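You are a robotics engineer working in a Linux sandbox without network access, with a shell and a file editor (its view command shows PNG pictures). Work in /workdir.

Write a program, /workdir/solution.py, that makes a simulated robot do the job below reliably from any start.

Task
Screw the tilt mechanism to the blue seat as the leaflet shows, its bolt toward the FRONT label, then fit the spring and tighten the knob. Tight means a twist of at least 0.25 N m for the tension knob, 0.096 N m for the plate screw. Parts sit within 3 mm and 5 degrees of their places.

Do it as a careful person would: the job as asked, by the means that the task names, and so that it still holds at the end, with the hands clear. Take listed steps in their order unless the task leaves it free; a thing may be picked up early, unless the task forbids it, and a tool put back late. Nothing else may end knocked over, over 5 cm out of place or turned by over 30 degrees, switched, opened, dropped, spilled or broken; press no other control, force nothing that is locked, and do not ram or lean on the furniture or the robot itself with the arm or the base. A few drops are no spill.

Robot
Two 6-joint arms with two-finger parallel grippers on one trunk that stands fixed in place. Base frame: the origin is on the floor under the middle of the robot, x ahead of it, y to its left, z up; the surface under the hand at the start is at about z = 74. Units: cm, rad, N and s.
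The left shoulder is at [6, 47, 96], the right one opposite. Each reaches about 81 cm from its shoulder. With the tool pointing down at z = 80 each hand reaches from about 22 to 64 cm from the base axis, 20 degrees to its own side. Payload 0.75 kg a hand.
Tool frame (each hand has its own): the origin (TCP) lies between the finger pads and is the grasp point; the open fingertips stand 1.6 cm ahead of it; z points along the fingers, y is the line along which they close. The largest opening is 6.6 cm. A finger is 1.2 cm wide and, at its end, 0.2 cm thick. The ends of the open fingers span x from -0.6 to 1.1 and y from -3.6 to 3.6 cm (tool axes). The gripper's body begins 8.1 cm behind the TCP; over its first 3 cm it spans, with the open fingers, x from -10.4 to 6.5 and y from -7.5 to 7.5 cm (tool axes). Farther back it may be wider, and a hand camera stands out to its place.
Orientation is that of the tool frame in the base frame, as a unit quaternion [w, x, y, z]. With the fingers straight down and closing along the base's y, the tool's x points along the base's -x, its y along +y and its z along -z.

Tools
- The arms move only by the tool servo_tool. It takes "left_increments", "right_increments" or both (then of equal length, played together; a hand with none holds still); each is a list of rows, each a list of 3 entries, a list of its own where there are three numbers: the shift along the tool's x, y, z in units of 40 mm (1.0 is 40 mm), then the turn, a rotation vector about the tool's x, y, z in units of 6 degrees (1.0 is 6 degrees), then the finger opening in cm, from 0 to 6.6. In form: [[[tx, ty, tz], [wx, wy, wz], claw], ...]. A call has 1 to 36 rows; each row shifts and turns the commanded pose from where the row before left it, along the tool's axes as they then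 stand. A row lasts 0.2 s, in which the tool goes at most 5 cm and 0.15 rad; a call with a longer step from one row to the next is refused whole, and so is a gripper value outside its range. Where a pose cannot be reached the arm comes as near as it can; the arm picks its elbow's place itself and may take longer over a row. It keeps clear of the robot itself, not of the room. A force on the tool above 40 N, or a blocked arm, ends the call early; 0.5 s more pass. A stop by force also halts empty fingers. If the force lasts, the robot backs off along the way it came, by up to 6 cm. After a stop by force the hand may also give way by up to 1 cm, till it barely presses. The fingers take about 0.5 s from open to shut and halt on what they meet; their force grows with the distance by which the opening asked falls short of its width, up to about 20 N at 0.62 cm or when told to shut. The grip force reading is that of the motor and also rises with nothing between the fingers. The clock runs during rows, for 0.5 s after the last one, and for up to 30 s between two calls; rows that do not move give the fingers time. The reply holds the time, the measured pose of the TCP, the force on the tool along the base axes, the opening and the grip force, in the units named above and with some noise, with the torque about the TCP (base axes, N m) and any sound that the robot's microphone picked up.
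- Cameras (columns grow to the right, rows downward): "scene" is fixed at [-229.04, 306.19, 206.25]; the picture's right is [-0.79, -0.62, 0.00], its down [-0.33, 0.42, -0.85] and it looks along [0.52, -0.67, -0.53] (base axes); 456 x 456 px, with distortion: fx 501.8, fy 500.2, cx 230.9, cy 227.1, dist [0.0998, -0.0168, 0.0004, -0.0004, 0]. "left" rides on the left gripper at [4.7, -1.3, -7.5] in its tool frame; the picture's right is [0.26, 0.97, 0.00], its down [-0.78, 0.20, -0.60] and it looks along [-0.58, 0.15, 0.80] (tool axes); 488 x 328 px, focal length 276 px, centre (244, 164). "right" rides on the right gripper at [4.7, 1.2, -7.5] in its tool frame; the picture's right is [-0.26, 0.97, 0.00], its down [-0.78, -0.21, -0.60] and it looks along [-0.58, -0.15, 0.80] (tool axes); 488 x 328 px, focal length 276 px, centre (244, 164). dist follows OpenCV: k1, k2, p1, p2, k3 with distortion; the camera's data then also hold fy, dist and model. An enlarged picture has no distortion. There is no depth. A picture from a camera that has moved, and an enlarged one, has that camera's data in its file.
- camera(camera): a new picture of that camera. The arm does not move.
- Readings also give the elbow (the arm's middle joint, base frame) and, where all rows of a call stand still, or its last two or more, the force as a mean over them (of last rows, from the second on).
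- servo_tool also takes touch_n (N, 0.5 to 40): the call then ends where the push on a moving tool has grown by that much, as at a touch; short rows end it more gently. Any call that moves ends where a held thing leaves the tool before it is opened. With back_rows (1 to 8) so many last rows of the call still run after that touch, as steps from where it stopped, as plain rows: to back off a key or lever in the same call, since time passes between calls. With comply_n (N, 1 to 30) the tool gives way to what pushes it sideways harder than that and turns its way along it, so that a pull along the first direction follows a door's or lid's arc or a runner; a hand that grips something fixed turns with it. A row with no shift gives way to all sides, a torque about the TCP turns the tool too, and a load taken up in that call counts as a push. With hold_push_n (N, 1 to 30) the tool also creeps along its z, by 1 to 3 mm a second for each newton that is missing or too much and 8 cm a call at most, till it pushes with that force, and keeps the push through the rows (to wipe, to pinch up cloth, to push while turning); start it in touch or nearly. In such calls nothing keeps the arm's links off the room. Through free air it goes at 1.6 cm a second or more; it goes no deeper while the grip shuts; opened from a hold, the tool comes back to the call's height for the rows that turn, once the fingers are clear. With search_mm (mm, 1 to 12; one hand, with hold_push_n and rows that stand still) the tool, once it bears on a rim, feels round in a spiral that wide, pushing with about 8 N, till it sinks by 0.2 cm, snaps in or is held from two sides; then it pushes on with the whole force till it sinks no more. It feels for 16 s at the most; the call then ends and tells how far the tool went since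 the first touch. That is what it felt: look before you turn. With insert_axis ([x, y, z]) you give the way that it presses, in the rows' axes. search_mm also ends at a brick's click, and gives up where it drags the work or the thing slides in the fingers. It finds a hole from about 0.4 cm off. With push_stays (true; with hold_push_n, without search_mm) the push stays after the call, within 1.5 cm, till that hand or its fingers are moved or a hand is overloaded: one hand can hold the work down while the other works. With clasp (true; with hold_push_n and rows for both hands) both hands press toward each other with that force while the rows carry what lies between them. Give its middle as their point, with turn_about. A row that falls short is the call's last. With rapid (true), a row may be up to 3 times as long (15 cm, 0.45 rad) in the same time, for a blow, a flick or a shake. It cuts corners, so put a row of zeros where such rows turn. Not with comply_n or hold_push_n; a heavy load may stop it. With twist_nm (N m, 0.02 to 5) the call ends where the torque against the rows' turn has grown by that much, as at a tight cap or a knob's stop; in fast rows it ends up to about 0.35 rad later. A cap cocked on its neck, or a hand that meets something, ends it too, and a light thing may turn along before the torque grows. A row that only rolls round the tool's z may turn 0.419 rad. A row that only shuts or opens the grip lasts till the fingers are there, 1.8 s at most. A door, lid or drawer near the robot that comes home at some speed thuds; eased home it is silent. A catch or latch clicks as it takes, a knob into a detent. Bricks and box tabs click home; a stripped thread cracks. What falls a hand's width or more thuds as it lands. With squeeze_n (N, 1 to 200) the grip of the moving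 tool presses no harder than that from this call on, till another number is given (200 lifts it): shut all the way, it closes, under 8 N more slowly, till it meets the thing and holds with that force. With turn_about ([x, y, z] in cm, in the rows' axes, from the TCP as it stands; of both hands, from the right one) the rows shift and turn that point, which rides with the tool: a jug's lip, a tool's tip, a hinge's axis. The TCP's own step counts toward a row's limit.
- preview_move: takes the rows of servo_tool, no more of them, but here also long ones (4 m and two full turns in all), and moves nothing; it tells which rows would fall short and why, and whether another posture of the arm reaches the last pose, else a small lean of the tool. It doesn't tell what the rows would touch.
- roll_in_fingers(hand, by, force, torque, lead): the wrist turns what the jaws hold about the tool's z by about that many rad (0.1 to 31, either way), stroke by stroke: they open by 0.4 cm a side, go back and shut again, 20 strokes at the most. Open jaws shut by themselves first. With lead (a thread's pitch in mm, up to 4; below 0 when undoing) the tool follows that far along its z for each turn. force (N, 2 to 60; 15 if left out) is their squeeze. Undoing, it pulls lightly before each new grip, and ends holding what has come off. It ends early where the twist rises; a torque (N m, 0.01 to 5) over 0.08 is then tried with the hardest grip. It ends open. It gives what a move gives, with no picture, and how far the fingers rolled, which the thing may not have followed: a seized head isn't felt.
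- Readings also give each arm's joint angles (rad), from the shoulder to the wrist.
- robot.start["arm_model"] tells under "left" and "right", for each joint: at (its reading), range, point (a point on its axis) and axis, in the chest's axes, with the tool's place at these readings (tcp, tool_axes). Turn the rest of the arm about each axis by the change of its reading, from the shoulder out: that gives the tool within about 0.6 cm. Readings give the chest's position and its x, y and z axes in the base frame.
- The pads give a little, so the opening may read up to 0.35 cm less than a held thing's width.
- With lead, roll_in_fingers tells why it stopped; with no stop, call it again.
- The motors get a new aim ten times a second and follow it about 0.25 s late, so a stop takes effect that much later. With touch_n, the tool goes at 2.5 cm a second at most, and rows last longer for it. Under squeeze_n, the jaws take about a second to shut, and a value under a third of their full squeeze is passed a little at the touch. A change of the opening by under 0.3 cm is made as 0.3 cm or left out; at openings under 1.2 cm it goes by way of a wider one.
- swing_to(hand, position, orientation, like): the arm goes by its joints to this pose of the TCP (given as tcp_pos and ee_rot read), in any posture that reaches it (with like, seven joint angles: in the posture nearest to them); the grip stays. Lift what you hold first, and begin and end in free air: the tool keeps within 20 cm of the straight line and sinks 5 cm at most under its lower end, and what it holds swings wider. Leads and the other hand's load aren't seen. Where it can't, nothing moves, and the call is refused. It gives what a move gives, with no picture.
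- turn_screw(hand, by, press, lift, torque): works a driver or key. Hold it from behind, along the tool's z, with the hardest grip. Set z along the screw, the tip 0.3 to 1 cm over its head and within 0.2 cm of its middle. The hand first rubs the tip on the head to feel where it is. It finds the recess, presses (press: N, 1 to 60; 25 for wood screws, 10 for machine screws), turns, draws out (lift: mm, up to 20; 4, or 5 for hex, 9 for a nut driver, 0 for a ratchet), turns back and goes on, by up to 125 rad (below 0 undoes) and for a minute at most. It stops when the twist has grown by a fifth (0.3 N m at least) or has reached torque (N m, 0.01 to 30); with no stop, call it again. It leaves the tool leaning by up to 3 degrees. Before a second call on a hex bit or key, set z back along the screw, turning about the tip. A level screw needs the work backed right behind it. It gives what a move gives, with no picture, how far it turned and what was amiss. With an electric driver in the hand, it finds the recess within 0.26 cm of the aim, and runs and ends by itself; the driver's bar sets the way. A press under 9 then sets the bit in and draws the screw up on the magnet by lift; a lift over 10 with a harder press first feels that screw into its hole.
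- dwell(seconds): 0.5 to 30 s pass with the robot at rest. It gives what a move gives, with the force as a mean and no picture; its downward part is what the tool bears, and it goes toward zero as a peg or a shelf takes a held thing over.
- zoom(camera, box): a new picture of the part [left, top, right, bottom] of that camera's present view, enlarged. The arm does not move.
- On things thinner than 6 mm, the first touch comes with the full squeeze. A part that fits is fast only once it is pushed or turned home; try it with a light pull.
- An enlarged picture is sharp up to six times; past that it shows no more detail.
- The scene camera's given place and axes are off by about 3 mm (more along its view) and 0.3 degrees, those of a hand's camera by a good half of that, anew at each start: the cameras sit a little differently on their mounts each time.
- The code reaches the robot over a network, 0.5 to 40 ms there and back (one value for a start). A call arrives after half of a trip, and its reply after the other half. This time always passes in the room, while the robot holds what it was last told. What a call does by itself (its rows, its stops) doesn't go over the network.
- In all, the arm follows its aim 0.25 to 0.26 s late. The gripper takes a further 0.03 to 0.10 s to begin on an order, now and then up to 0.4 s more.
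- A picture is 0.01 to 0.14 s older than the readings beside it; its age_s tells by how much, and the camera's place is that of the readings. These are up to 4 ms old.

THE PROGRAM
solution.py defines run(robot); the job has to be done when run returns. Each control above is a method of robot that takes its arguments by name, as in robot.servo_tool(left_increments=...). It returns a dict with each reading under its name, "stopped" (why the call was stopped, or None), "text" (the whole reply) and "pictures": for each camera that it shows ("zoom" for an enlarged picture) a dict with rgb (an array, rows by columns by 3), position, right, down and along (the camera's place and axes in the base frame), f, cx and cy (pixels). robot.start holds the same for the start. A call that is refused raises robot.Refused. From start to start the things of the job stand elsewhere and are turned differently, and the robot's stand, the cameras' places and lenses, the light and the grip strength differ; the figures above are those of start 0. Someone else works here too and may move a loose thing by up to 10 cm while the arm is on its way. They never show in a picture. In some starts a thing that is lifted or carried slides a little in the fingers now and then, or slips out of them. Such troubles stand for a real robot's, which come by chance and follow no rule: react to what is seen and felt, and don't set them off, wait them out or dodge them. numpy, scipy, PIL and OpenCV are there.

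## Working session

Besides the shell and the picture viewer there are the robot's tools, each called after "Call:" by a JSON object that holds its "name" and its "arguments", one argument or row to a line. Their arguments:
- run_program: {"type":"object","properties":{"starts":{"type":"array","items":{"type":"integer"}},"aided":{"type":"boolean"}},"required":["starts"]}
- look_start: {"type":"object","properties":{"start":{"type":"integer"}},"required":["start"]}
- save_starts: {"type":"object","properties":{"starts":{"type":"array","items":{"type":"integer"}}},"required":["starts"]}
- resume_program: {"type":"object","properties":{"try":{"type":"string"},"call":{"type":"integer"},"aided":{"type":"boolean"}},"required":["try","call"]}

Start 0 reads:
t: 0.0
left_tcp_pos: [28.8, 1.22, 105.15]
left_ee_rot: [-0.003, 0.003, 1.0, 0.008]
left_force: [0.7, -0.7, -0.1]
left_torque: [0.07, -0.03, 0.03]
left_finger_gap: 6.6
left_gripper_force: 0.0
left_joint angles: [1.108, 0.646, 0.0, 0.63, 0.0, 1.883, 1.103]
left_elbow: [16.21, 26.6, 116.41]
right_tcp_pos: [34.59, -33.64, 106.99]
right_ee_rot: [-0.006, -0.001, 1.0, -0.003]
right_force: [-1.0, -0.3, -0.8]
right_torque: [-0.03, 0.02, -0.01]
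right_finger_gap: 6.6
right_gripper_force: 0.0
right_joint angles: [0.438, -0.136, 0.0, 1.691, 0.0, 1.599, 0.435]
right_elbow: [7.73, -46.2, 126.51]
chest position: [0.01, 0.01, 95.99]
chest axes: [[1.0, 0.0, 0.0], [0.0, 1.0, 0.0], [0.0, 0.0, 1.0]]
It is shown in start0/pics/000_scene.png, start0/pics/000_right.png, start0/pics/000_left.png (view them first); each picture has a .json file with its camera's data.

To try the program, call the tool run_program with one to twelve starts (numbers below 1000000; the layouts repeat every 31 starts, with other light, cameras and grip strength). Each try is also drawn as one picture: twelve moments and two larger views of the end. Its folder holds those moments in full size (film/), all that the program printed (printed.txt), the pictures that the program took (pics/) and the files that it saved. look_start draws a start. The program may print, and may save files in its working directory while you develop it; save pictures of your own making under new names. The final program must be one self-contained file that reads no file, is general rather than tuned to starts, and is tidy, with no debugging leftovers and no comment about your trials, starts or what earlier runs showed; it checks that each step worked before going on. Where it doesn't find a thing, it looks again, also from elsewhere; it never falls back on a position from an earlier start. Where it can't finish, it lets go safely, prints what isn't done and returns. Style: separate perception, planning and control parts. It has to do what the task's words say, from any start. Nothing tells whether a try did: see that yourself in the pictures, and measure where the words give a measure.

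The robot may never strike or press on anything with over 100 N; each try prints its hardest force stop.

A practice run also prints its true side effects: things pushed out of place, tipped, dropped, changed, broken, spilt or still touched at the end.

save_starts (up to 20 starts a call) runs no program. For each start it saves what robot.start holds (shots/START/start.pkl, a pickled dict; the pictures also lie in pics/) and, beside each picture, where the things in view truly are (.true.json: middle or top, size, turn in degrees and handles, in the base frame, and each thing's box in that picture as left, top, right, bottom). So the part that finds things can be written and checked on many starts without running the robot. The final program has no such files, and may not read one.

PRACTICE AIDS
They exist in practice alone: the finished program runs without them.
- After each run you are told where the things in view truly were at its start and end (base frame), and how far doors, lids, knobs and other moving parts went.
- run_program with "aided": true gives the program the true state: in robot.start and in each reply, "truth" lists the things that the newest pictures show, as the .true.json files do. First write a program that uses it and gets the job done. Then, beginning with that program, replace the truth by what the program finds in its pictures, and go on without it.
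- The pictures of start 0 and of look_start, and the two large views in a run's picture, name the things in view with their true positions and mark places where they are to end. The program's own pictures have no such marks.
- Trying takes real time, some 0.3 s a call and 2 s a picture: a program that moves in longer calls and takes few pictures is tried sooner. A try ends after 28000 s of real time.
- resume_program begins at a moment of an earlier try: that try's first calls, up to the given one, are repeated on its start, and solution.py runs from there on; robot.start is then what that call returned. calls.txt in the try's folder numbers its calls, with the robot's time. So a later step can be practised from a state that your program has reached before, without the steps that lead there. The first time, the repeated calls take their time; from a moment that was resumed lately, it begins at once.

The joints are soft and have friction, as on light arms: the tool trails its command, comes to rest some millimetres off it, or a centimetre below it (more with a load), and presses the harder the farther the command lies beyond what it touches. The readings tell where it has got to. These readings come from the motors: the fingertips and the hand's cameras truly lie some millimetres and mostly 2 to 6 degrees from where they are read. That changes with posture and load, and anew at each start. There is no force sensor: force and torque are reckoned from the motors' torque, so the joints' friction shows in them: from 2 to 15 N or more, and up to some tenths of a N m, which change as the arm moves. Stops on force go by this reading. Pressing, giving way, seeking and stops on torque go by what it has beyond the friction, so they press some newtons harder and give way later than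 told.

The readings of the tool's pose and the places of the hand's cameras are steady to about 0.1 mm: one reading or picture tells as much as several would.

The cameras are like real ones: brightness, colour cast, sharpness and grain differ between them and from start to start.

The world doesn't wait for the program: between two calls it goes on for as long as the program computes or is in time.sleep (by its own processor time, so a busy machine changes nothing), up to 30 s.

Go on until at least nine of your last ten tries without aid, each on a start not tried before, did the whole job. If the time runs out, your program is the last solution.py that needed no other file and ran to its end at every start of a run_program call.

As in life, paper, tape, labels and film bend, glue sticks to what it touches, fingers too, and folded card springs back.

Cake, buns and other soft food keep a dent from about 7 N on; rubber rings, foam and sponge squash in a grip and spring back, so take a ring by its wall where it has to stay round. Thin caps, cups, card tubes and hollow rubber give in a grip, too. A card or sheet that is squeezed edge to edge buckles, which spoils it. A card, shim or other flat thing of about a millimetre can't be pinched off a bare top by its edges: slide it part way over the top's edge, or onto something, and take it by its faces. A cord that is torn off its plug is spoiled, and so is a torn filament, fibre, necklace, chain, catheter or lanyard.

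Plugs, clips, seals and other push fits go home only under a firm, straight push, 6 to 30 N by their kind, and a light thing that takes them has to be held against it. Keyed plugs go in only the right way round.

```bash
cd /workdir; ls -laR . | head -50; for f in start0/pics/*.json; do echo $f; cat $f; echo; done; nproc; free -g; python3 -V; pip list 2>/dev/null
```

```text
.:
total 16
drwxr-xr-x  4 agent agent 4096 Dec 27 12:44 .
drwxr-xr-x 22 root  root  4096 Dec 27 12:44 ..
drwxr-xr-x  2 agent agent 4096 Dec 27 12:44 pics
drwxr-xr-x  3 agent agent 4096 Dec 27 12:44 start0

./pics:
total 8
drwxr-xr-x 2 agent agent 4096 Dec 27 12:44 .
drwxr-xr-x 4 agent agent 4096 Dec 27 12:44 ..

./start0:
total 12
drwxr-xr-x 3 agent agent 4096 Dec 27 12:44 .
drwxr-xr-x 4 agent agent 4096 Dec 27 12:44 ..
drwxr-xr-x 2 agent agent 4096 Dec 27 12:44 pics

./start0/pics:
total 764
drwxr-xr-x 2 agent agent   4096 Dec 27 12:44 .
drwxr-xr-x 3 agent agent   4096 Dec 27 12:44 ..
-rw-r--r-- 1 agent agent    194 Jan  1  1970 000_left.json
-rw-r--r-- 1 agent agent 192475 Jan  1  1970 000_left.png
-rw-r--r-- 1 agent agent    198 Jan  1  1970 000_right.json
-rw-r--r-- 1 agent agent 257252 Jan  1  1970 000_right.png
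-rw-r--r-- 1 agent agent    278 Jan  1  1970 000_scene.json
-rw-r--r-- 1 agent agent 309601 Jan  1  1970 000_scene.png
start0/pics/000_left.json
{"position": [24.07, -0.22, 112.71], "right": [-0.2481, 0.9685, 0.0165], "down": [0.7811, 0.19, 0.5948], "along": [0.5729, 0.1605, -0.8037], "f": 275.5, "cx": 244.0, "cy": 164.0, "age_s": 0.042}
start0/pics/000_right.json
{"position": [29.9, -32.36, 114.52], "right": [0.2556, 0.9667, -0.0096], "down": [0.7822, -0.2009, 0.5896], "along": [0.5682, -0.1581, -0.8076], "f": 275.5, "cx": 244.0, "cy": 164.0, "age_s": 0.039}
start0/pics/000_scene.json
{"position": [-229.04, 306.19, 206.25], "right": [-0.7877, -0.616, 0.0], "down": [-0.3273, 0.4186, -0.8471], "along": [0.5218, -0.6673, -0.5314], "f": 501.8, "cx": 230.9, "cy": 227.1, "fy": 500.2, "dist": [0.0998, -0.0168, 0.0004, -0.0004, 0], "model": "radial", "age_s": 0.023}
2
               total        used        free      shared  buff/cache   available
Mem:               3           0           3           0           0           3
Swap:              0           0           0
Python 3.13.15
```

View /workdir/start0/pics/000_scene.png

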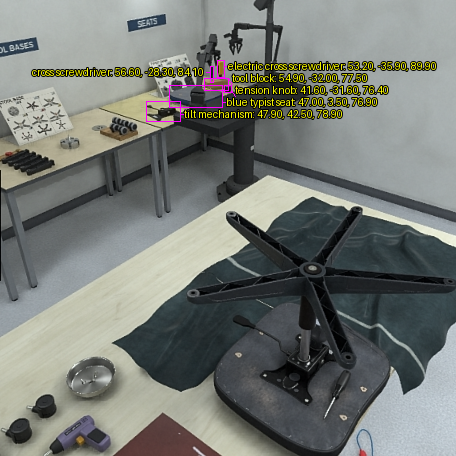

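View /workdir/start0/pics/000_right.png

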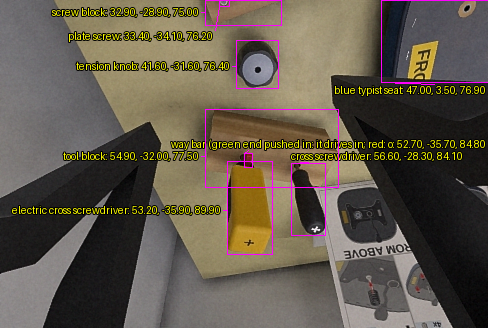

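View /workdir/start0/pics/000_left.png

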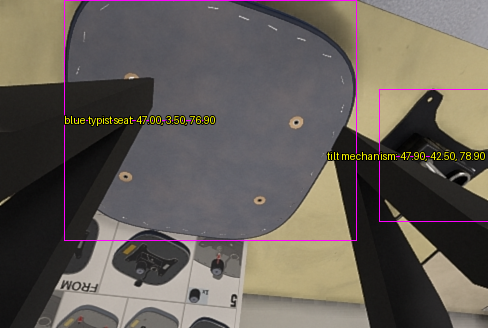

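Call:
{"name": "save_starts", "arguments": {
  "starts": [0,1,2,3,4,5,6,7,8,9,10,11,12,13,14,15,16,17,18,19]
}}

```text
shots/0: start.pkl, pics/000_scene.true.json, pics/000_right.true.json, pics/000_left.true.json
shots/1: start.pkl, pics/000_scene.true.json, pics/000_right.true.json, pics/000_left.true.json
shots/2: start.pkl, pics/000_scene.true.json, pics/000_right.true.json, pics/000_left.true.json
shots/3: start.pkl, pics/000_scene.true.json, pics/000_right.true.json, pics/000_left.true.json
shots/4: start.pkl, pics/000_scene.true.json, pics/000_right.true.json, pics/000_left.true.json
shots/5: start.pkl, pics/000_scene.true.json, pics/000_right.true.json, pics/000_left.true.json
shots/6: start.pkl, pics/000_scene.true.json, pics/000_right.true.json, pics/000_left.true.json
shots/7: start.pkl, pics/000_scene.true.json, pics/000_right.true.json, pics/000_left.true.json
shots/8: start.pkl, pics/000_scene.true.json, pics/000_right.true.json, pics/000_left.true.json
shots/9: start.pkl, pics/000_scene.true.json, pics/000_right.true.json, pics/000_left.true.json
shots/10: start.pkl, pics/000_scene.true.json, pics/000_right.true.json, pics/000_left.true.json
shots/11: start.pkl, pics/000_scene.true.json, pics/000_right.true.json, pics/000_left.true.json
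shots/12: start.pkl, pics/000_scene.true.json, pics/000_right.true.json, pics/000_left.true.json
shots/13: start.pkl, pics/000_scene.true.json, pics/000_right.true.json, pics/000_left.true.json
shots/14: start.pkl, pics/000_scene.true.json, pics/000_right.true.json, pics/000_left.true.json
shots/15: start.pkl, pics/000_scene.true.json, pics/000_right.true.json, pics/000_left.true.json
shots/16: start.pkl, pics/000_scene.true.json, pics/000_right.true.json, pics/000_left.true.json
shots/17: start.pkl, pics/000_scene.true.json, pics/000_right.true.json, pics/000_left.true.json
shots/18: start.pkl, pics/000_scene.true.json, pics/000_right.true.json, pics/000_left.true.json
shots/19: start.pkl, pics/000_scene.true.json, pics/000_right.true.json, pics/000_left.true.json
```

Call:
{"name": "look_start", "arguments": {
  "start": 1
}}

```text
t: 0.0
left_tcp_pos: [34.36, 7.99, 100.02]
left_ee_rot: [-0.004, 0.002, 1.0, 0.007]
left_force: [1.0, 0.7, -0.3]
left_torque: [-0.02, 0.01, 0.0]
left_finger_gap: 6.6
left_gripper_force: 0.0
left_joint angles: [0.942, 0.456, 0.0, 1.126, 0.0, 1.578, 0.937]
left_elbow: [16.91, 32.0, 120.3]
right_tcp_pos: [34.69, -23.15, 106.05]
right_ee_rot: [-0.007, -0.002, 1.0, -0.004]
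right_force: [0.0, -0.3, 0.5]
right_torque: [0.0, 0.02, -0.03]
right_finger_gap: 6.6
right_gripper_force: 0.0
right_joint angles: [0.693, 0.056, 0.0, 1.499, 0.003, 1.602, 0.688]
right_elbow: [11.9, -42.1, 125.6]
chest position: [0.02, -0.01, 96.0]
chest axes: [[1.0, -0.0002, 0.0], [0.0002, 1.0, 0.0], [0.0, 0.0, 1.0]]
pictures: runs/002_start1/pics/000_scene.png, runs/002_start1/pics/000_right.png, runs/002_start1/pics/000_left.png
```

```bash
cd /workdir; ls -R shots/0; for f in shots/0/pics/*.true.json; do echo $f; cat $f; echo; done; python3 -c "
import pickle
d=pickle.load(open('shots/0/start.pkl','rb'))
for k,v in d.items():
    if k=='pictures':
        for c,p in v.items(): print(c,{a:(b if a!='rgb' else b.shape) for a,b in p.items()})
    else: print(k,v)
"; python3 -c "
import numpy,scipy,cv2,PIL;print(numpy.__version__,scipy.__version__,cv2.__version__,PIL.__version__)"; python3 -c "import matplotlib; print(matplotlib.__version__)"
```

```text
shots/0:
pics
start.pkl

shots/0/pics:
000_left.json
000_left.png
000_left.true.json
000_right.json
000_right.png
000_right.true.json
000_scene.json
000_scene.png
000_scene.true.json
shots/0/pics/000_left.true.json
{"time_s": 0.0, "things": [{"name": "blue typist seat", "centre": [47.0, 3.5, 76.9], "size": [36.0, 38.0, 5.8], "yaw": -90.0, "tilt": 0, "foot_top_z": [74.0, 79.8], "box": [64, 0, 356, 240]}, {"name": "tilt mechanism", "centre": [47.9, 42.5, 78.9], "size": [23.9, 28.4, 9.8], "yaw": -103.0, "tilt": 0, "foot_top_z": [74.0, 83.8], "box": [379, 89, 488, 221]}, {"name": "tension knob", "centre": [41.6, -31.6, 76.4], "size": [5.4, 5.4, 4.8], "yaw": -64.0, "tilt": 0, "foot_top_z": [74.0, 78.8]}, {"name": "plate screw", "centre": [33.4, -34.1, 76.2], "size": [1.1, 1.1, 2.0], "yaw": -84.0, "tilt": 0, "foot_top_z": [75.2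, 77.2]}, {"name": "electric cross screwdriver", "centre": [53.2, -35.9, 89.9], "size": [4.2, 4.2, 13.4], "yaw": -114.0, "tilt": 0, "foot_top_z": [83.2, 96.6]}, {"name": "way bar (green end pushed in: it drives in; red: o", "centre": [52.7, -35.7, 84.8], "moves": "slides", "axis": [-0.92, 0.4, -0.01], "now": 0.5, "shut_open": [-0.5, 0.5]}, {"name": "cross screwdriver", "centre": [56.6, -28.3, 84.1], "size": [3.2, 2.8, 19.0], "yaw": -114.0, "tilt": 1, "foot_top_z": [74.6, 93.6]}, {"name": "screw block", "centre": [32.9, -28.9, 75.0], "size": [15.0, 4.4, 2.0], "yaw": -84.0, "tilt": 0, "foot_top_z": [74.0, 76.0]}, {"name": "tool block", "centre": [54.9, -32.0, 77.5], "size": [19.0, 7.0, 7.0], "yaw": -114.0, "tilt": 0, "foot_top_z": [74.0, 81.0]}]}
shots/0/pics/000_right.true.json
{"time_s": 0.0, "things": [{"name": "blue typist seat", "centre": [47.0, 3.5, 76.9], "size": [36.0, 38.0, 5.8], "yaw": -90.0, "tilt": 0, "foot_top_z": [74.0, 79.8], "box": [381, 0, 488, 82]}, {"name": "tilt mechanism", "centre": [47.9, 42.5, 78.9], "size": [23.9, 28.4, 9.8], "yaw": -103.0, "tilt": 0, "foot_top_z": [74.0, 83.8]}, {"name": "tension knob", "centre": [41.6, -31.6, 76.4], "size": [5.4, 5.4, 4.8], "yaw": -64.0, "tilt": 0, "foot_top_z": [74.0, 78.8], "box": [236, 40, 278, 88]}, {"name": "plate screw", "centre": [33.4, -34.1, 76.2], "size": [1.1, 1.1, 2.0], "yaw": -84.0, "tilt": 0, "foot_top_z": [75.2, 77.2], "box": [219, 0, 229, 6]}, {"name": "electric cross screwdriver", "centre": [53.2, -35.9, 89.9], "size": [4.2, 4.2, 13.4], "yaw": -114.0, "tilt": 0, "foot_top_z": [83.2, 96.6], "box": [227, 161, 272, 254]}, {"name": "way bar (green end pushed in: it drives in; red: o", "centre": [52.7, -35.7, 84.8], "moves": "slides", "axis": [-0.92, 0.4, -0.01], "now": 0.5, "shut_open": [-0.5, 0.5], "box":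 [244, 153, 252, 167]}, {"name": "cross screwdriver", "centre": [56.6, -28.3, 84.1], "size": [3.2, 2.8, 19.0], "yaw": -114.0, "tilt": 1, "foot_top_z": [74.6, 93.6], "box": [291, 163, 325, 235]}, {"name": "screw block", "centre": [32.9, -28.9, 75.0], "size": [15.0, 4.4, 2.0], "yaw": -84.0, "tilt": 0, "foot_top_z": [74.0, 76.0], "box": [205, 0, 281, 25]}, {"name": "tool block", "centre": [54.9, -32.0, 77.5], "size": [19.0, 7.0, 7.0], "yaw": -114.0, "tilt": 0, "foot_top_z": [74.0, 81.0], "box": [205, 109, 338, 187]}]}
shots/0/pics/000_scene.true.json
{"time_s": 0.0, "things": [{"name": "blue typist seat", "centre": [47.0, 3.5, 76.9], "size": [36.0, 38.0, 5.8], "yaw": -90.0, "tilt": 0, "foot_top_z": [74.0, 79.8], "box": [169, 85, 222, 107]}, {"name": "tilt mechanism", "centre": [47.9, 42.5, 78.9], "size": [23.9, 28.4, 9.8], "yaw": -103.0, "tilt": 0, "foot_top_z": [74.0, 83.8], "box": [146, 101, 180, 121]}, {"name": "tension knob", "centre": [41.6, -31.6, 76.4], "size": [5.4, 5.4, 4.8], "yaw": -64.0, "tilt": 0, "foot_top_z": [74.0, 78.8], "box": [224, 85, 231, 92]}, {"name": "plate screw", "centre": [33.4, -34.1, 76.2], "size": [1.1, 1.1, 2.0], "yaw": -84.0, "tilt": 0, "foot_top_z": [75.2, 77.2]}, {"name": "electric cross screwdriver", "centre": [53.2, -35.9, 89.9], "size": [4.2, 4.2, 13.4], "yaw": -114.0, "tilt": 0, "foot_top_z": [83.2, 96.6], "box": [217, 60, 224, 77]}, {"name": "way bar (green end pushed in: it drives in; red: o", "centre": [52.7, -35.7, 84.8], "moves": "slides", "axis": [-0.92, 0.4, -0.01], "now": 0.5, "shut_open": [-0.5, 0.5]}, {"name": "cross screwdriver", "centre": [56.6, -28.3, 84.1], "size": [3.2, 2.8, 19.0], "yaw": -114.0, "tilt": 1, "foot_top_z": [74.6, 93.6], "box": [210, 66, 213, 82]}, {"name": "screw block", "centre": [32.9, -28.9, 75.0], "size":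 [15.0, 4.4, 2.0], "yaw": -84.0, "tilt": 0, "foot_top_z": [74.0, 76.0]}, {"name": "tool block", "centre": [54.9, -32.0, 77.5], "size": [19.0, 7.0, 7.0], "yaw": -114.0, "tilt": 0, "foot_top_z": [74.0, 81.0], "box": [204, 78, 228, 90]}]}
stopped None
text t: 0.0
left_tcp_pos: [28.8, 1.22, 105.15]
left_ee_rot: [-0.003, 0.003, 1.0, 0.008]
left_force: [0.7, -0.7, -0.1]
left_torque: [0.07, -0.03, 0.03]
left_finger_gap: 6.6
left_gripper_force: 0.0
left_joint angles: [1.108, 0.646, 0.0, 0.63, 0.0, 1.883, 1.103]
left_elbow: [16.21, 26.6, 116.41]
right_tcp_pos: [34.59, -33.64, 106.99]
right_ee_rot: [-0.006, -0.001, 1.0, -0.003]
right_force: [-1.0, -0.3, -0.8]
right_torque: [-0.03, 0.02, -0.01]
right_finger_gap: 6.6
right_gripper_force: 0.0
right_joint angles: [0.438, -0.136, 0.0, 1.691, 0.0, 1.599, 0.435]
right_elbow: [7.73, -46.2, 126.51]
chest position: [0.01, 0.01, 95.99]
chest axes: [[1.0, 0.0, 0.0], [0.0, 1.0, 0.0], [0.0, 0.0, 1.0]]
t 0.0
left_tcp_pos [28.8, 1.22, 105.15]
left_ee_rot [-0.003, 0.003, 1.0, 0.008]
left_force [0.7, -0.7, -0.1]
left_torque [0.07, -0.03, 0.03]
left_finger_gap 6.6
left_gripper_force 0.0
left_joint angles [1.108, 0.646, 0.0, 0.63, 0.0, 1.883, 1.103]
left_elbow [16.21, 26.6, 116.41]
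right_tcp_pos [34.59, -33.64, 106.99]
right_ee_rot [-0.006, -0.001, 1.0, -0.003]
right_force [-1.0, -0.3, -0.8]
right_torque [-0.03, 0.02, -0.01]
right_finger_gap 6.6
right_gripper_force 0.0
right_joint angles [0.438, -0.136, 0.0, 1.691, 0.0, 1.599, 0.435]
right_elbow [7.73, -46.2, 126.51]
chest position [0.01, 0.01, 95.99]
chest axes [[1.0, 0.0, 0.0], [0.0, 1.0, 0.0], [0.0, 0.0, 1.0]]
scene {'position': array([-229.04,  306.19,  206.25]), 'right': array([-0.7877, -0.616 ,  0.    ]), 'down': array([-0.3273,  0.4186, -0.8471]), 'along': array([ 0.5218, -0.6673, -0.5314]), 'f': 501.8, 'cx': 230.9, 'cy': 227.1, 'fy': 500.2, 'dist': array([ 0.0998, -0.0168,  0.0004, -0.0004,  0.    ]), 'model': 'radial', 'age_s': 0.023, 'rgb': (456, 456, 3)}
right {'position': array([ 29.9 , -32.36, 114.52]), 'right': array([ 0.2556,  0.9667, -0.0096]), 'down': array([ 0.7822, -0.2009,  0.5896]), 'along': array([ 0.5682, -0.1581, -0.8076]), 'f': 275.5, 'cx': 244.0, 'cy': 164.0, 'age_s': 0.039, 'rgb': (328, 488, 3)}
left {'position': array([ 24.07,  -0.22, 112.71]), 'right': array([-0.2481,  0.9685,  0.0165]), 'down': array([0.7811, 0.19  , 0.5948]), 'along': array([ 0.5729,  0.1605, -0.8037]), 'f': 275.5, 'cx': 244.0, 'cy': 164.0, 'age_s': 0.042, 'rgb': (328, 488, 3)}
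arm_model {'left': {'at': [1.10916, 0.6449, 0.0, 0.63076, -0.00017, 1.88373, 1.10235], 'range': [[-3.05433, 3.05433], [-1.81514, 1.22173], [0.0, 0.0], [0.03491, 3.10669], [-3.05433, 3.05433], [-1.8326, 2.19911], [-3.05433, 3.05433]], 'point': [[6.0, 47.0, -4.81], [6.0, 47.0, 0.0], [6.0, 47.0, 0.0], [16.15, 26.59, 20.39], [24.68, 9.46, 26.21], [28.94, 0.9, 29.12], [28.86, 1.06, 18.65]], 'axis': [[0.0, 0.0, -1.0], [0.8953, 0.4455, 0.0], [0.0, 0.0, 0.0], [0.8953, 0.4455, 0.0], [-0.4262, 0.8566, -0.2909], [0.8953, 0.4455, 0.0003], [0.0077, -0.016, 0.9998]], 'slides': [False, False, False, False, False, False, False], 'tcp': [28.79, 1.22, 9.15], 'tool_axes': [[-1.0, 0.0058, 0.007], [0.006, 0.9999, 0.016], [-0.0069, 0.016, -0.9998]]}, 'right': {'at': [0.4379, -0.13544, 0.0, 1.69192, -0.00087, 1.59907, 0.43494], 'range': [[-3.05433, 3.05433], [-1.81514, 1.22173], [0.0, 0.0], [0.03491, 3.10669], [-3.05433, 3.05433], [-1.8326, 2.19911], [-3.05433, 3.05433]], 'point': [[6.0, -47.0, -4.8], [6.0, -47.0, 0.0], [6.0, -47.0, 0.0], [7.68, -46.21, 30.53], [25.79, -37.73, 30.82], [34.84, -33.49, 30.96], [34.71, -33.56, 20.48]], 'axis': [[0.0, 0.0, 1.0], [-0.4241, 0.9056, 0.0], [0.0, 0.0, 0.0], [-0.4241, 0.9056, 0.0], [0.9055, 0.4241, 0.0143], [-0.4241, 0.9056, -0.0008], [-0.0124, -0.0067, -0.9999]], 'slides': [False, False, False, False, False, False, False], 'tcp': [34.6, -33.63, 10.99], 'tool_axes': [[-0.9999, -0.0022, 0.0116], [-0.0023, 1.0, -0.0066], [-0.0116, -0.0067, -0.9999]]}}
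2.3.5 1.16.1 4.12.0 12.3.0Traceback (most recent call last):
  File "<string>", line 1, in <module>
    import matplotlib; print(matplotlib.__version__)
    ^^^^^^^^^^^^^^^^^
ModuleNotFoundError: No module named 'matplotlib'
```

View /workdir/runs/002_start1/pics/000_right.png

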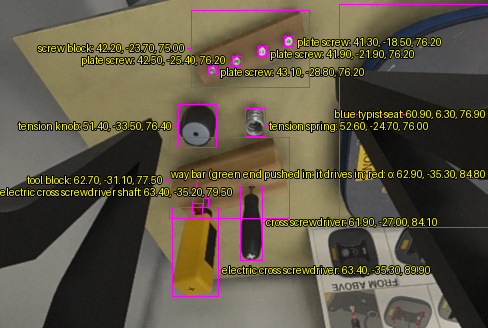

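View /workdir/runs/002_start1/pics/000_left.png

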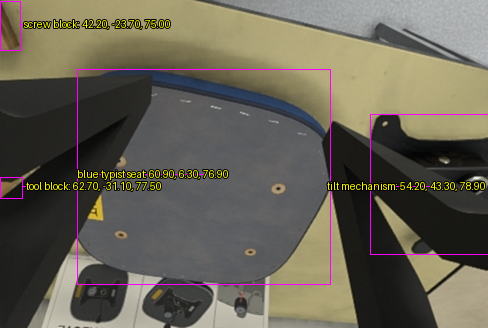

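Call:
{"name": "save_starts", "arguments": {
  "starts": [20,21,22,23,24,25,26,27,28,29,30,31,32,33]
}}

```text
shots/20: start.pkl, pics/000_scene.true.json, pics/000_right.true.json, pics/000_left.true.json
shots/21: start.pkl, pics/000_scene.true.json, pics/000_right.true.json, pics/000_left.true.json
shots/22: start.pkl, pics/000_scene.true.json, pics/000_right.true.json, pics/000_left.true.json
shots/23: start.pkl, pics/000_scene.true.json, pics/000_right.true.json, pics/000_left.true.json
shots/24: start.pkl, pics/000_scene.true.json, pics/000_right.true.json, pics/000_left.true.json
shots/25: start.pkl, pics/000_scene.true.json, pics/000_right.true.json, pics/000_left.true.json
shots/26: start.pkl, pics/000_scene.true.json, pics/000_right.true.json, pics/000_left.true.json
shots/27: start.pkl, pics/000_scene.true.json, pics/000_right.true.json, pics/000_left.true.json
shots/28: start.pkl, pics/000_scene.true.json, pics/000_right.true.json, pics/000_left.true.json
shots/29: start.pkl, pics/000_scene.true.json, pics/000_right.true.json, pics/000_left.true.json
shots/30: start.pkl, pics/000_scene.true.json, pics/000_right.true.json, pics/000_left.true.json
shots/31: start.pkl, pics/000_scene.true.json, pics/000_right.true.json, pics/000_left.true.json
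shots/32: start.pkl, pics/000_scene.true.json, pics/000_right.true.json, pics/000_left.true.json
shots/33: start.pkl, pics/000_scene.true.json, pics/000_right.true.json, pics/000_left.true.json
```

```bash
cd /workdir; cat > tab.py <<'E'
import json,pickle
for s in range(34):
    t=json.load(open(f'shots/{s}/pics/000_scene.true.json'))['things']
    d=pickle.load(open(f'shots/{s}/start.pkl','rb'))
    print('==',s,d['left_tcp_pos'],d['right_tcp_pos'],d['chest position'], d['pictures']['scene']['position'], d['pictures']['left']['f'], d['pictures']['right']['f'])
    for x in t:
        print('   ',x['name'][:28],x['centre'],x.get('size',''),x.get('yaw',''),x.get('now',''),x.get('axis',''))
E
python3 tab.py | head -230
```

```text
== 0 [28.8, 1.22, 105.15] [34.59, -33.64, 106.99] [0.01, 0.01, 95.99] [-229.04  306.19  206.25] 275.5 275.5
    blue typist seat [47.0, 3.5, 76.9] [36.0, 38.0, 5.8] -90.0  
    tilt mechanism [47.9, 42.5, 78.9] [23.9, 28.4, 9.8] -103.0  
    tension knob [41.6, -31.6, 76.4] [5.4, 5.4, 4.8] -64.0  
    plate screw [33.4, -34.1, 76.2] [1.1, 1.1, 2.0] -84.0  
    electric cross screwdriver [53.2, -35.9, 89.9] [4.2, 4.2, 13.4] -114.0  
    way bar (green end pushed in [52.7, -35.7, 84.8]   0.5 [-0.92, 0.4, -0.01]
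    cross screwdriver [56.6, -28.3, 84.1] [3.2, 2.8, 19.0] -114.0  
    screw block [32.9, -28.9, 75.0] [15.0, 4.4, 2.0] -84.0  
    tool block [54.9, -32.0, 77.5] [19.0, 7.0, 7.0] -114.0  
== 1 [34.36, 7.99, 100.02] [34.69, -23.15, 106.05] [0.02, -0.01, 96.0] [-153.85  241.92  218.38] 275.5 275.5
    blue typist seat [60.9, 6.3, 76.9] [36.0, 38.0, 5.8] -92.0  
    tilt mechanism [54.2, 43.3, 78.9] [23.9, 28.4, 9.8] -78.0  
    tension spring [52.6, -24.7, 76.0] [3.0, 3.0, 4.0] -123.0  
    tension knob [51.4, -33.5, 76.4] [5.4, 5.4, 4.8] -80.0  
    plate screw [41.3, -18.5, 76.2] [1.1, 1.1, 2.0] -80.0  
    plate screw [41.9, -21.9, 76.2] [1.1, 1.1, 2.0] -80.0  
    plate screw [42.5, -25.4, 76.2] [1.1, 1.1, 2.0] -80.0  
    plate screw [43.1, -28.8, 76.2] [1.1, 1.1, 2.0] -80.0  
    screw block [42.2, -23.7, 75.0] [15.0, 4.4, 2.0] -80.0  
    cross screwdriver [61.9, -27.0, 84.1] [3.2, 2.8, 19.0] -79.0  
    electric cross screwdriver [63.4, -35.3, 89.9] [4.2, 4.2, 13.4] -79.0  
    way bar (green end pushed in [62.9, -35.3, 84.8]   0.5 [-0.98, -0.19, -0.01]
    tool block [62.7, -31.1, 77.5] [19.0, 7.0, 7.0] -79.0  
    electric cross screwdriver s [63.4, -35.2, 79.5]   0.0 [-0.01, 0.0, 1.0]
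== 2 [34.68, 6.44, 102.71] [39.09, -30.07, 104.75] [-0.0, 0.01, 96.0] [-178.84  -40.52  223.84] 275.5 275.5
    blue typist seat [52.2, 5.0, 76.9] [36.0, 38.0, 5.8] 93.0  
    tilt mechanism [53.1, 44.4, 78.9] [23.9, 28.4, 9.8] -20.0  
    tension spring [49.4, -20.3, 76.0] [3.0, 3.0, 4.0] -72.0  
    tension knob [43.7, -30.5, 76.4] [5.4, 5.4, 4.8] -48.0  
    electric cross screwdriver [63.5, -34.6, 89.9] [4.2, 4.2, 13.4] -89.0  
    screw block [33.9, -26.8, 75.0] [15.0, 4.4, 2.0] -93.0  
    cross screwdriver [63.4, -26.3, 84.1] [3.2, 2.8, 19.0] -89.0  
    way bar (green end pushed in [63.0, -34.7, 84.8]   0.5 [-1.0, -0.02, -0.01]
    electric cross screwdriver s [63.6, -34.6, 79.5]   0.0 [-0.01, 0.0, 1.0]
    tool block [63.5, -30.4, 77.5] [19.0, 7.0, 7.0] -89.0  
== 3 [34.09, 8.65, 97.36] [37.98, -27.06, 103.12] [-0.0, -0.0, 96.0] [-155.93  289.55  216.7 ] 275.5 275.5
    blue typist seat [56.9, 4.7, 76.9] [36.0, 38.0, 5.8] -90.0  
    tilt mechanism [55.3, 44.5, 78.9] [23.9, 28.4, 9.8] 8.0  
    tension spring [57.0, -18.2, 76.0] [3.0, 3.0, 4.0] -67.0  
    tension knob [61.0, -26.9, 76.4] [5.4, 5.4, 4.8] -73.0  
    plate screw [44.1, -23.4, 76.2] [1.1, 1.1, 2.0] -88.0  
    plate screw [44.3, -26.9, 76.2] [1.1, 1.1, 2.0] -88.0  
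    plate screw [44.4, -30.4, 76.2] [1.1, 1.1, 2.0] -88.0  
    plate screw [44.5, -33.9, 76.2] [1.1, 1.1, 2.0] -88.0  
    screw block [44.3, -28.6, 75.0] [15.0, 4.4, 2.0] -88.0  
    cross screwdriver [71.9, -25.5, 84.1] [3.2, 2.8, 19.0] -72.0  
    electric cross screwdriver [74.5, -33.5, 89.9] [4.2, 4.2, 13.4] -72.0  
    way bar (green end pushed in [74.0, -33.6, 84.8]   0.5 [-0.95, -0.32, -0.01]
    tool block [73.2, -29.4, 77.5] [19.0, 7.0, 7.0] -72.0  
    electric cross screwdriver s [74.5, -33.4, 79.5]   0.0 [-0.01, 0.0, 1.0]
== 4 [28.82, 0.78, 105.52] [36.23, -32.42, 106.11] [0.0, -0.03, 95.99] [-13.21   0.95 150.01] 275.5 275.5
    blue typist seat [45.4, 1.0, 76.9] [36.0, 38.0, 5.8] -89.0  
    tilt mechanism [43.5, 37.0, 78.9] [23.9, 28.4, 9.8] -83.0  
    tension spring [40.5, -26.6, 76.0] [3.0, 3.0, 4.0] -73.0  
    tension knob [39.0, -35.8, 76.4] [5.4, 5.4, 4.8] -82.0  
    electric cross screwdriver [50.1, -34.8, 89.9] [4.2, 4.2, 13.4] -127.0  
    way bar (green end pushed in [49.7, -34.5, 84.8]   0.5 [-0.8, 0.6, -0.01]
    cross screwdriver [55.2, -28.2, 84.1] [3.2, 2.8, 19.0] -127.0  
    screw block [26.7, -27.7, 75.0] [15.0, 4.4, 2.0] -78.0  
    tool block [52.7, -31.5, 77.5] [19.0, 7.0, 7.0] -127.0  
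== 5 [28.68, 2.78, 105.13] [41.36, -28.99, 102.64] [0.02, -0.02, 96.0] [-150.34  261.31  206.87] 275.5 275.5
    blue typist seat [46.4, 5.0, 76.9] [36.0, 38.0, 5.8] -91.0  
    tilt mechanism [47.5, 38.5, 78.9] [23.9, 28.4, 9.8] -96.0  
    tension spring [47.2, -16.9, 76.0] [3.0, 3.0, 4.0] 78.0  
    tension knob [35.9, -35.6, 76.4] [5.4, 5.4, 4.8] -99.0  
    electric cross screwdriver [56.6, -32.3, 89.9] [4.2, 4.2, 13.4] -98.0  
    way bar (green end pushed in [56.2, -32.2, 84.8]   0.5 [-0.99, 0.14, -0.01]
    cross screwdriver [58.0, -24.0, 84.1] [3.2, 2.8, 19.0] -98.0  
    tool block [57.4, -28.1, 77.5] [19.0, 7.0, 7.0] -98.0  
== 6 [28.68, 3.03, 104.19] [33.77, -28.67, 101.55] [-0.0, -0.01, 96.0] [-59.9  340.15 158.5 ] 275.5 275.5
    blue typist seat [50.8, 4.8, 76.9] [36.0, 38.0, 5.8] -89.0  
    tilt mechanism [52.9, 41.7, 78.9] [23.9, 28.4, 9.8] -98.0  
    tension spring [50.5, -23.8, 76.0] [3.0, 3.0, 4.0] -104.0  
    tension knob [47.9, -33.3, 76.4] [5.4, 5.4, 4.8] -115.0  
    plate screw [34.2, -19.0, 76.2] [1.1, 1.1, 2.0] -91.0  
    plate screw [34.1, -22.5, 76.2] [1.1, 1.1, 2.0] -91.0  
    plate screw [34.0, -26.0, 76.2] [1.1, 1.1, 2.0] -91.0  
    plate screw [34.0, -29.5, 76.2] [1.1, 1.1, 2.0] -91.0  
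    screw block [34.1, -24.3, 75.0] [15.0, 4.4, 2.0] -91.0  
    cross screwdriver [61.3, -23.6, 84.1] [3.2, 2.8, 19.0] -61.0  
    electric cross screwdriver [65.2, -31.0, 89.9] [4.2, 4.2, 13.4] -61.0  
    way bar (green end pushed in [64.8, -31.2, 84.8]   0.5 [-0.88, -0.48, -0.01]
    tool block [63.3, -27.2, 77.5] [19.0, 7.0, 7.0] -61.0  
    electric cross screwdriver s [65.3, -31.0, 79.5]   0.0 [-0.01, 0.0, 1.0]
== 7 [34.85, 4.85, 97.26] [40.44, -36.04, 105.68] [0.01, 0.01, 96.0] [-101.17  261.43  230.94] 275.5 275.5
    blue typist seat [50.7, 5.0, 76.9] [36.0, 38.0, 5.8] -94.0  
    tilt mechanism [47.8, 43.4, 78.9] [23.9, 28.4, 9.8] -103.0  
    tension spring [47.3, -17.9, 76.0] [3.0, 3.0, 4.0] 22.0  
    tension knob [43.3, -29.0, 76.4] [5.4, 5.4, 4.8] -97.0  
    electric cross screwdriver [57.8, -32.0, 89.9] [4.2, 4.2, 13.4] -103.0  
    way bar (green end pushed in [57.4, -31.9, 84.8]   0.5 [-0.97, 0.22, -0.01]
    cross screwdriver [59.8, -23.9, 84.1] [3.2, 2.8, 19.0] -103.0  
    electric cross screwdriver s [57.9, -32.0, 79.5]   0.0 [-0.01, 0.0, 1.0]
    screw block [31.8, -23.6, 75.0] [15.0, 4.4, 2.0] -107.0  
    tool block [58.9, -27.9, 77.5] [19.0, 7.0, 7.0] -103.0  
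== 8 [35.13, -1.35, 97.15] [33.73, -40.97, 108.46] [-0.01, -0.01, 96.0] [-14.01   1.26 149.1 ] 275.5 275.5
    blue typist seat [41.3, -1.5, 76.9] [36.0, 38.0, 5.8] -93.0  
    tilt mechanism [46.1, 38.0, 78.9] [23.9, 28.4, 9.8] -72.0  
    tension spring [37.7, -23.9, 76.0] [3.0, 3.0, 4.0] -92.0  
    tension knob [37.1, -34.1, 76.4] [5.4, 5.4, 4.8] 41.0  
    electric cross screwdriver [46.6, -41.3, 89.9] [4.2, 4.2, 13.4] -93.0  
    way bar (green end pushed in [46.1, -41.2, 84.8]   0.5 [-1.0, 0.04, -0.01]
    cross screwdriver [47.0, -32.9, 84.1] [3.2, 2.8, 19.0] -93.0  
    tool block [46.9, -37.0, 77.5] [19.0, 7.0, 7.0] -93.0  
    screw block [26.6, -33.6, 75.0] [15.0, 4.4, 2.0] -78.0  
    leaflet [77.0, 3.8, 87.3] [42.0, 19.3, 26.5] -94.0  
== 9 [28.67, 2.9, 105.82] [35.39, -32.17, 102.86] [0.02, 0.01, 96.0] [-138.25  245.95  232.05] 275.5 275.5
    blue typist seat [49.0, 4.3, 76.9] [36.0, 38.0, 5.8] -95.0  
    tilt mechanism [42.6, 39.8, 78.9] [23.9, 28.4, 9.8] -93.0  
    tension spring [40.1, -22.6, 76.0] [3.0, 3.0, 4.0] -92.0  
    tension knob [42.0, -35.6, 76.4] [5.4, 5.4, 4.8] -94.0  
    electric cross screwdriver [52.8, -34.0, 89.9] [4.2, 4.2, 13.4] -103.0  
    way bar (green end pushed in [52.3, -33.9, 84.8]   0.5 [-0.97, 0.22, -0.01]
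    cross screwdriver [54.7, -25.9, 84.1] [3.2, 2.8, 19.0] -103.0  
    screw block [29.9, -27.0, 75.0] [15.0, 4.4, 2.0] -88.0  
    tool block [53.8, -29.9, 77.5] [19.0, 7.0, 7.0] -103.0  
== 10 [34.85, 5.09, 102.49] [37.13, -31.25, 108.72] [0.0, 0.0, 96.0] [-136.    278.84  166.69] 275.5 275.5
    blue typist seat [52.8, 0.0, 76.9] [36.0, 38.0, 5.8] -90.0  
    tilt mechanism [58.6, 37.8, 78.9] [23.9, 28.4, 9.8] -89.0  
    tension spring [48.1, -24.0, 76.0] [3.0, 3.0, 4.0] -89.0  
    tension knob [46.4, -35.4, 76.4] [5.4, 5.4, 4.8] -99.0  
    electric cross screwdriver [57.8, -36.0, 89.9] [4.2, 4.2, 13.4] -125.0  
    way bar (green end pushed in [57.4, -35.8, 84.8]   0.5 [-0.82, 0.57, -0.01]
    cross screwdriver [62.6, -29.2, 84.1] [3.2, 2.8, 19.0] -125.0  
    screw block [36.2, -28.0, 75.0] [15.0, 4.4, 2.0] -103.0  
    electric cross screwdriver s [57.8, -36.1, 79.5]   0.0 [-0.01, 0.0, 1.0]
    tool block [60.3, -32.6, 77.5] [19.0, 7.0, 7.0] -125.0  
== 11 [35.11, 1.64, 97.24] [32.9, -31.49, 102.85] [-0.01, -0.01, 96.01] [-114.83  269.74  207.33] 275.5 275.5
    blue typist seat [42.5, 0.9, 76.9] [36.0, 38.0, 5.8] -89.0  
    tilt mechanism [42.6, 37.6, 78.9] [23.9, 28.4, 9.8] -80.0  
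    tension spring [42.8, -20.6, 76.0] [3.0, 3.0, 4.0] -96.0  
    tension knob [37.1, -38.1, 76.4] [5.4, 5.4, 4.8] -93.0  
    plate screw [27.6, -38.4, 76.2] [1.1, 1.1, 2.0] -94.0  
    electric cross screwdriver [57.9, -33.7, 89.9] [4.2, 4.2, 13.4] -93.0  
    screw block [28.0, -33.2, 75.0] [15.0, 4.4, 2.0] -94.0  
    way bar (green end pushed in [57.4, -33.7, 84.8]   0.5 [-1.0, 0.06, -0.01]
    cross screwdriver [58.5, -25.4, 84.1] [3.2, 2.8, 19.0] -93.0  
    tool block [58.2, -29.5, 77.5] [19.0, 7.0, 7.0] -93.0  
    leaflet [74.9, -12.3, 87.3] [42.0, 19.3, 26.5] -92.0  
== 12 [35.16, -0.78, 97.24] [32.88, -33.18, 106.33] [-0.01, 0.0, 96.0] [-197.22  201.39  227.59] 275.5 275.5
    blue typist seat [46.4, 2.3, 76.9] [36.0, 38.0, 5.8] -92.0  
    tilt mechanism [45.5, 37.2, 78.9] [23.9, 28.4, 9.8] -86.0  
    tension spring [38.7, -21.8, 76.0] [3.0, 3.0, 4.0] -93.0  
    tension knob [39.8, -32.4, 76.4] [5.4, 5.4, 4.8] -102.0  
    plate screw [31.9, -34.9, 76.2] [1.1, 1.1, 2.0] -83.0  
    electric cross screwdriver [56.1, -34.7, 89.9] [4.2, 4.2, 13.4] -72.0  
    cross screwdriver [53.5, -26.7, 84.1] [3.2, 2.8, 19.0] -72.0  
    way bar (green end pushed in [55.6, -34.8, 84.8]   0.5 [-0.95, -0.31, -0.01]
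    screw block [31.3, -29.7, 75.0] [15.0, 4.4, 2.0] -83.0  
    electric cross screwdriver s [56.1, -34.6, 79.5]   0.0 [-0.01, 0.0, 1.0]
    tool block [54.8, -30.6, 77.5] [19.0, 7.0, 7.0] -72.0  
== 13 [34.91, 4.5, 99.76] [40.37, -42.25, 106.72] [-0.01, 0.0, 96.0] [-194.95  257.8   222.31] 275.5 275.5
    blue typist seat [52.8, 0.7, 76.9] [36.0, 38.0, 5.8] -86.0  
    tilt mechanism [55.2, 38.3, 78.9] [23.9, 28.4, 9.8] -101.0  
    tension spring [50.5, -31.0, 76.0] [3.0, 3.0, 4.0] -112.0  
    tension knob [46.8, -38.8, 76.4] [5.4, 5.4, 4.8] -57.0  
    electric cross screwdriver [65.4, -35.1, 89.9] [4.2, 4.2, 13.4] -80.0  
    way bar (green end pushed in [64.9, -35.1, 84.8]   0.5 [-0.99, -0.17, -0.01]
    screw block [37.0, -31.5, 75.0] [15.0, 4.4, 2.0] -104.0  
    tool block [64.8, -30.8, 77.5] [19.0, 7.0, 7.0] -80.0  
== 14 [34.88, 4.91, 97.33] [33.67, -29.78, 106.48] [-0.01, 0.02, 96.02] [-201.01  252.73  228.27] 275.5 275.5
    blue typist seat [52.8, 2.0, 76.9] [36.0, 38.0, 5.8] -89.0  
    tilt mechanism [50.5, 40.3, 78.9] [23.9, 28.4, 9.8] -94.0  
    tension spring [40.7, -20.5, 76.0] [3.0, 3.0, 4.0] 111.0  
    tension knob [45.9, -32.6, 76.4] [5.4, 5.4, 4.8] -81.0  
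    plate screw [34.0, -31.0, 76.2] [1.1, 1.1, 2.0] -91.0  
    electric cross screwdriver [59.2, -32.2, 89.9] [4.2, 4.2, 13.4] -89.0  
    screw block [34.1, -25.8, 75.0] [15.0, 4.4, 2.0] -91.0  
    cross screwdriver [59.2, -23.9, 84.1] [3.2, 2.8, 19.0] -89.0  
    way bar (green end pushed in [58.7, -32.2, 84.8]   0.5 [-1.0, -0.01, -0.01]
    tool block [59.3, -28.0, 77.5] [19.0, 7.0, 7.0] -89.0  
== 15 [35.2, 1.09, 97.23] [38.51, -29.5, 107.16] [-0.01, -0.01, 96.01] [-110.   268.6  216.8] 275.5 275.5
    blue typist seat [48.5, 3.4, 76.9] [36.0, 38.0, 5.8] -94.0  
    tilt mechanism [43.2, 41.1, 78.9] [23.9, 28.4, 9.8] -79.0  
    tension spring [38.9, -25.4, 76.0] [3.0, 3.0, 4.0] 91.0  
    tension knob [42.7, -35.9, 76.4] [5.4, 5.4, 4.8] -84.0  
    electric cross screwdriver [56.0, -34.9, 89.9] [4.2, 4.2, 13.4] -100.0  
    cross screwdriver [57.5, -26.7, 84.1] [3.2, 2.8, 19.0] -100.0  
    way bar (green end pushed in [55.5, -34.8, 84.8]   0.5 [-0.98, 0.18, -0.01]
    screw block [33.2, -29.0, 75.0] [15.0, 4.4, 2.0] -93.0  
    tool block [56.8, -30.7, 77.5] [19.0, 7.0, 7.0] -100.0  
== 16 [28.73, -1.09, 97.24] [34.42, -34.07, 100.79] [0.01, 0.0, 96.0] [-111.53  306.08  226.56] 275.5 275.5
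    blue typist seat [42.4, 4.2, 76.9] [36.0, 38.0, 5.8] -95.0  
    tilt mechanism [42.3, 39.7, 78.9] [23.9, 28.4, 9.8] -94.0  
    tension spring [33.5, -25.5, 76.0] [3.0, 3.0, 4.0] 109.0  
    tension knob [35.3, -36.0, 76.4] [5.4, 5.4, 4.8] -17.0  
    electric cross screwdriver [49.0, -36.8, 89.9] [4.2, 4.2, 13.4] -98.0  
    way bar (green end pushed in [48.6, -36.7, 84.8]   0.5 [-0.99, 0.13, -0.01]
    cross screwdriver [50.2, -28.5, 84.1] [3.2, 2.8, 19.0] -98.0  
    tool block [49.7, -32.6, 77.5] [19.0, 7.0, 7.0] -98.0  
== 17 [34.85, 4.89, 97.24] [42.23, -40.81, 102.55] [-0.0, 0.0, 96.0] [-171.16  259.69  183.63] 275.5 275.5
    blue typist seat [50.3, 4.7, 76.9] [36.0, 38.0, 5.8] -85.0  
    tilt mechanism [45.1, 42.1, 78.9] [23.9, 28.4, 9.8] -95.0  
    tension spring [46.4, -26.5, 76.0] [3.0, 3.0, 4.0] -86.0  
    tension knob [47.3, -36.1, 76.4] [5.4, 5.4, 4.8] -67.0  
    electric cross screwdriver [58.0, -34.4, 89.9] [4.2, 4.2, 13.4] -102.0  
    way bar (green end pushed in [57.6, -34.3, 84.8]   0.5 [-0.98, 0.21, -0.01]
    cross screwdriver [59.9, -26.2, 84.1] [3.2, 2.8, 19.0] -102.0  
    electric cross screwdriver s [58.1, -34.4, 79.5]   0.0 [-0.01, 0.0, 1.0]
    tool block [59.0, -30.2, 77.5] [19.0, 7.0, 7.0] -102.0  
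== 18 [28.79, 1.02, 104.36] [33.11, -25.52, 108.81] [0.02, 0.01, 96.0] [-186.69  228.31  212.21] 275.5 275.5
    blue typist seat [49.4, 6.2, 76.9] [36.0, 38.0, 5.8] -92.0  
    tilt mechanism [48.1, 43.6, 78.9] [23.9, 28.4, 9.8] -94.0  
    tension spring [41.7, -19.0, 76.0] [3.0, 3.0, 4.0] -112.0  
    tension knob [38.3, -33.2, 76.4] [5.4, 5.4, 4.8] 80.0  
    plate screw [30.5, -32.5, 76.2] [1.1, 1.1, 2.0] -83.0  
    electric cross screwdriver [53.3, -31.6, 89.9] [4.2, 4.2, 13.4] -118.0  
    way bar (green end pushed in [52.9, -31.3, 84.8]   0.5 [-0.88, 0.47, -0.01]
    cross screwdriver [57.4, -24.2, 84.1] [3.2, 2.8, 19.0] -118.0  
    screw block [29.8, -27.2, 75.0] [15.0, 4.4, 2.0] -83.0  
    tool block [55.4, -27.9, 77.5] [19.0, 7.0, 7.0] -118.0  
== 19 [34.44, 7.28, 97.29] [37.75, -32.79, 103.97] [0.01, -0.0, 96.01] [-83.17 339.14 151.34] 275.5 275.5
    blue typist seat [57.7, 4.4, 76.9] [36.0, 38.0, 5.8] -85.0  
    tilt mechanism [64.0, 40.3, 78.9] [23.9, 28.4, 9.8] -82.0  
    tension spring [50.5, -25.8, 76.0] [3.0, 3.0, 4.0] -64.0  
    tension knob [60.6, -25.2, 76.4] [5.4, 5.4, 4.8] -128.0  
    plate screw [42.7, -26.6, 76.2] [1.1, 1.1, 2.0] -83.0  
    plate screw [43.2, -30.1, 76.2] [1.1, 1.1, 2.0] -83.0  
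    plate screw [43.6, -33.5, 76.2] [1.1, 1.1, 2.0] -83.0  
    plate screw [44.1, -37.0, 76.2] [1.1, 1.1, 2.0] -83.0  
    screw block [43.4, -31.8, 75.0] [15.0, 4.4, 2.0] -83.0  
    electric cross screwdriver [72.4, -33.2, 89.9] [4.2, 4.2, 13.4] -115.0  
    way bar (green end pushed in [72.0, -33.0, 84.8]   0.5 [-0.91, 0.42, -0.01]
    electric cross screwdriver s [72.5, -33.2, 79.5]   0.0 [-0.01, 0.0, 1.0]
    cross screwdriver [76.0, -25.6, 84.1] [3.2, 2.8, 19.0] -115.0  
== 20 [28.66, -2.27, 97.21] [36.86, -32.84, 105.84] [0.02, 0.02, 96.01] [-182.06  342.69  177.46] 275.5 275.5
    blue typist seat [46.1, -0.4, 76.9] [36.0, 38.0, 5.8] -92.0  
    tilt mechanism [48.2, 37.9, 78.9] [23.9, 28.4, 9.8] -73.0  
    tension spring [41.1, -27.0, 76.0] [3.0, 3.0, 4.0] -112.0  Traceback (most recent call last):
  File "/workdir/tab.py", line 7, in <module>
    print('   ',x['name'][:28],x['centre'],x.get('size',''),x.get('yaw',''),x.get('now',''),x.get('axis',''))
    ~~~~~^^^^^^^^^^^^^^^^^^^^^^^^^^^^^^^^^^^^^^^^^^^^^^^^^^^^^^^^^^^^^^^^^^^^^^^^^^^^^^^^^^^^^^^^^^^^^^^^^^^^
BrokenPipeError: [Errno 32] Broken pipe
```

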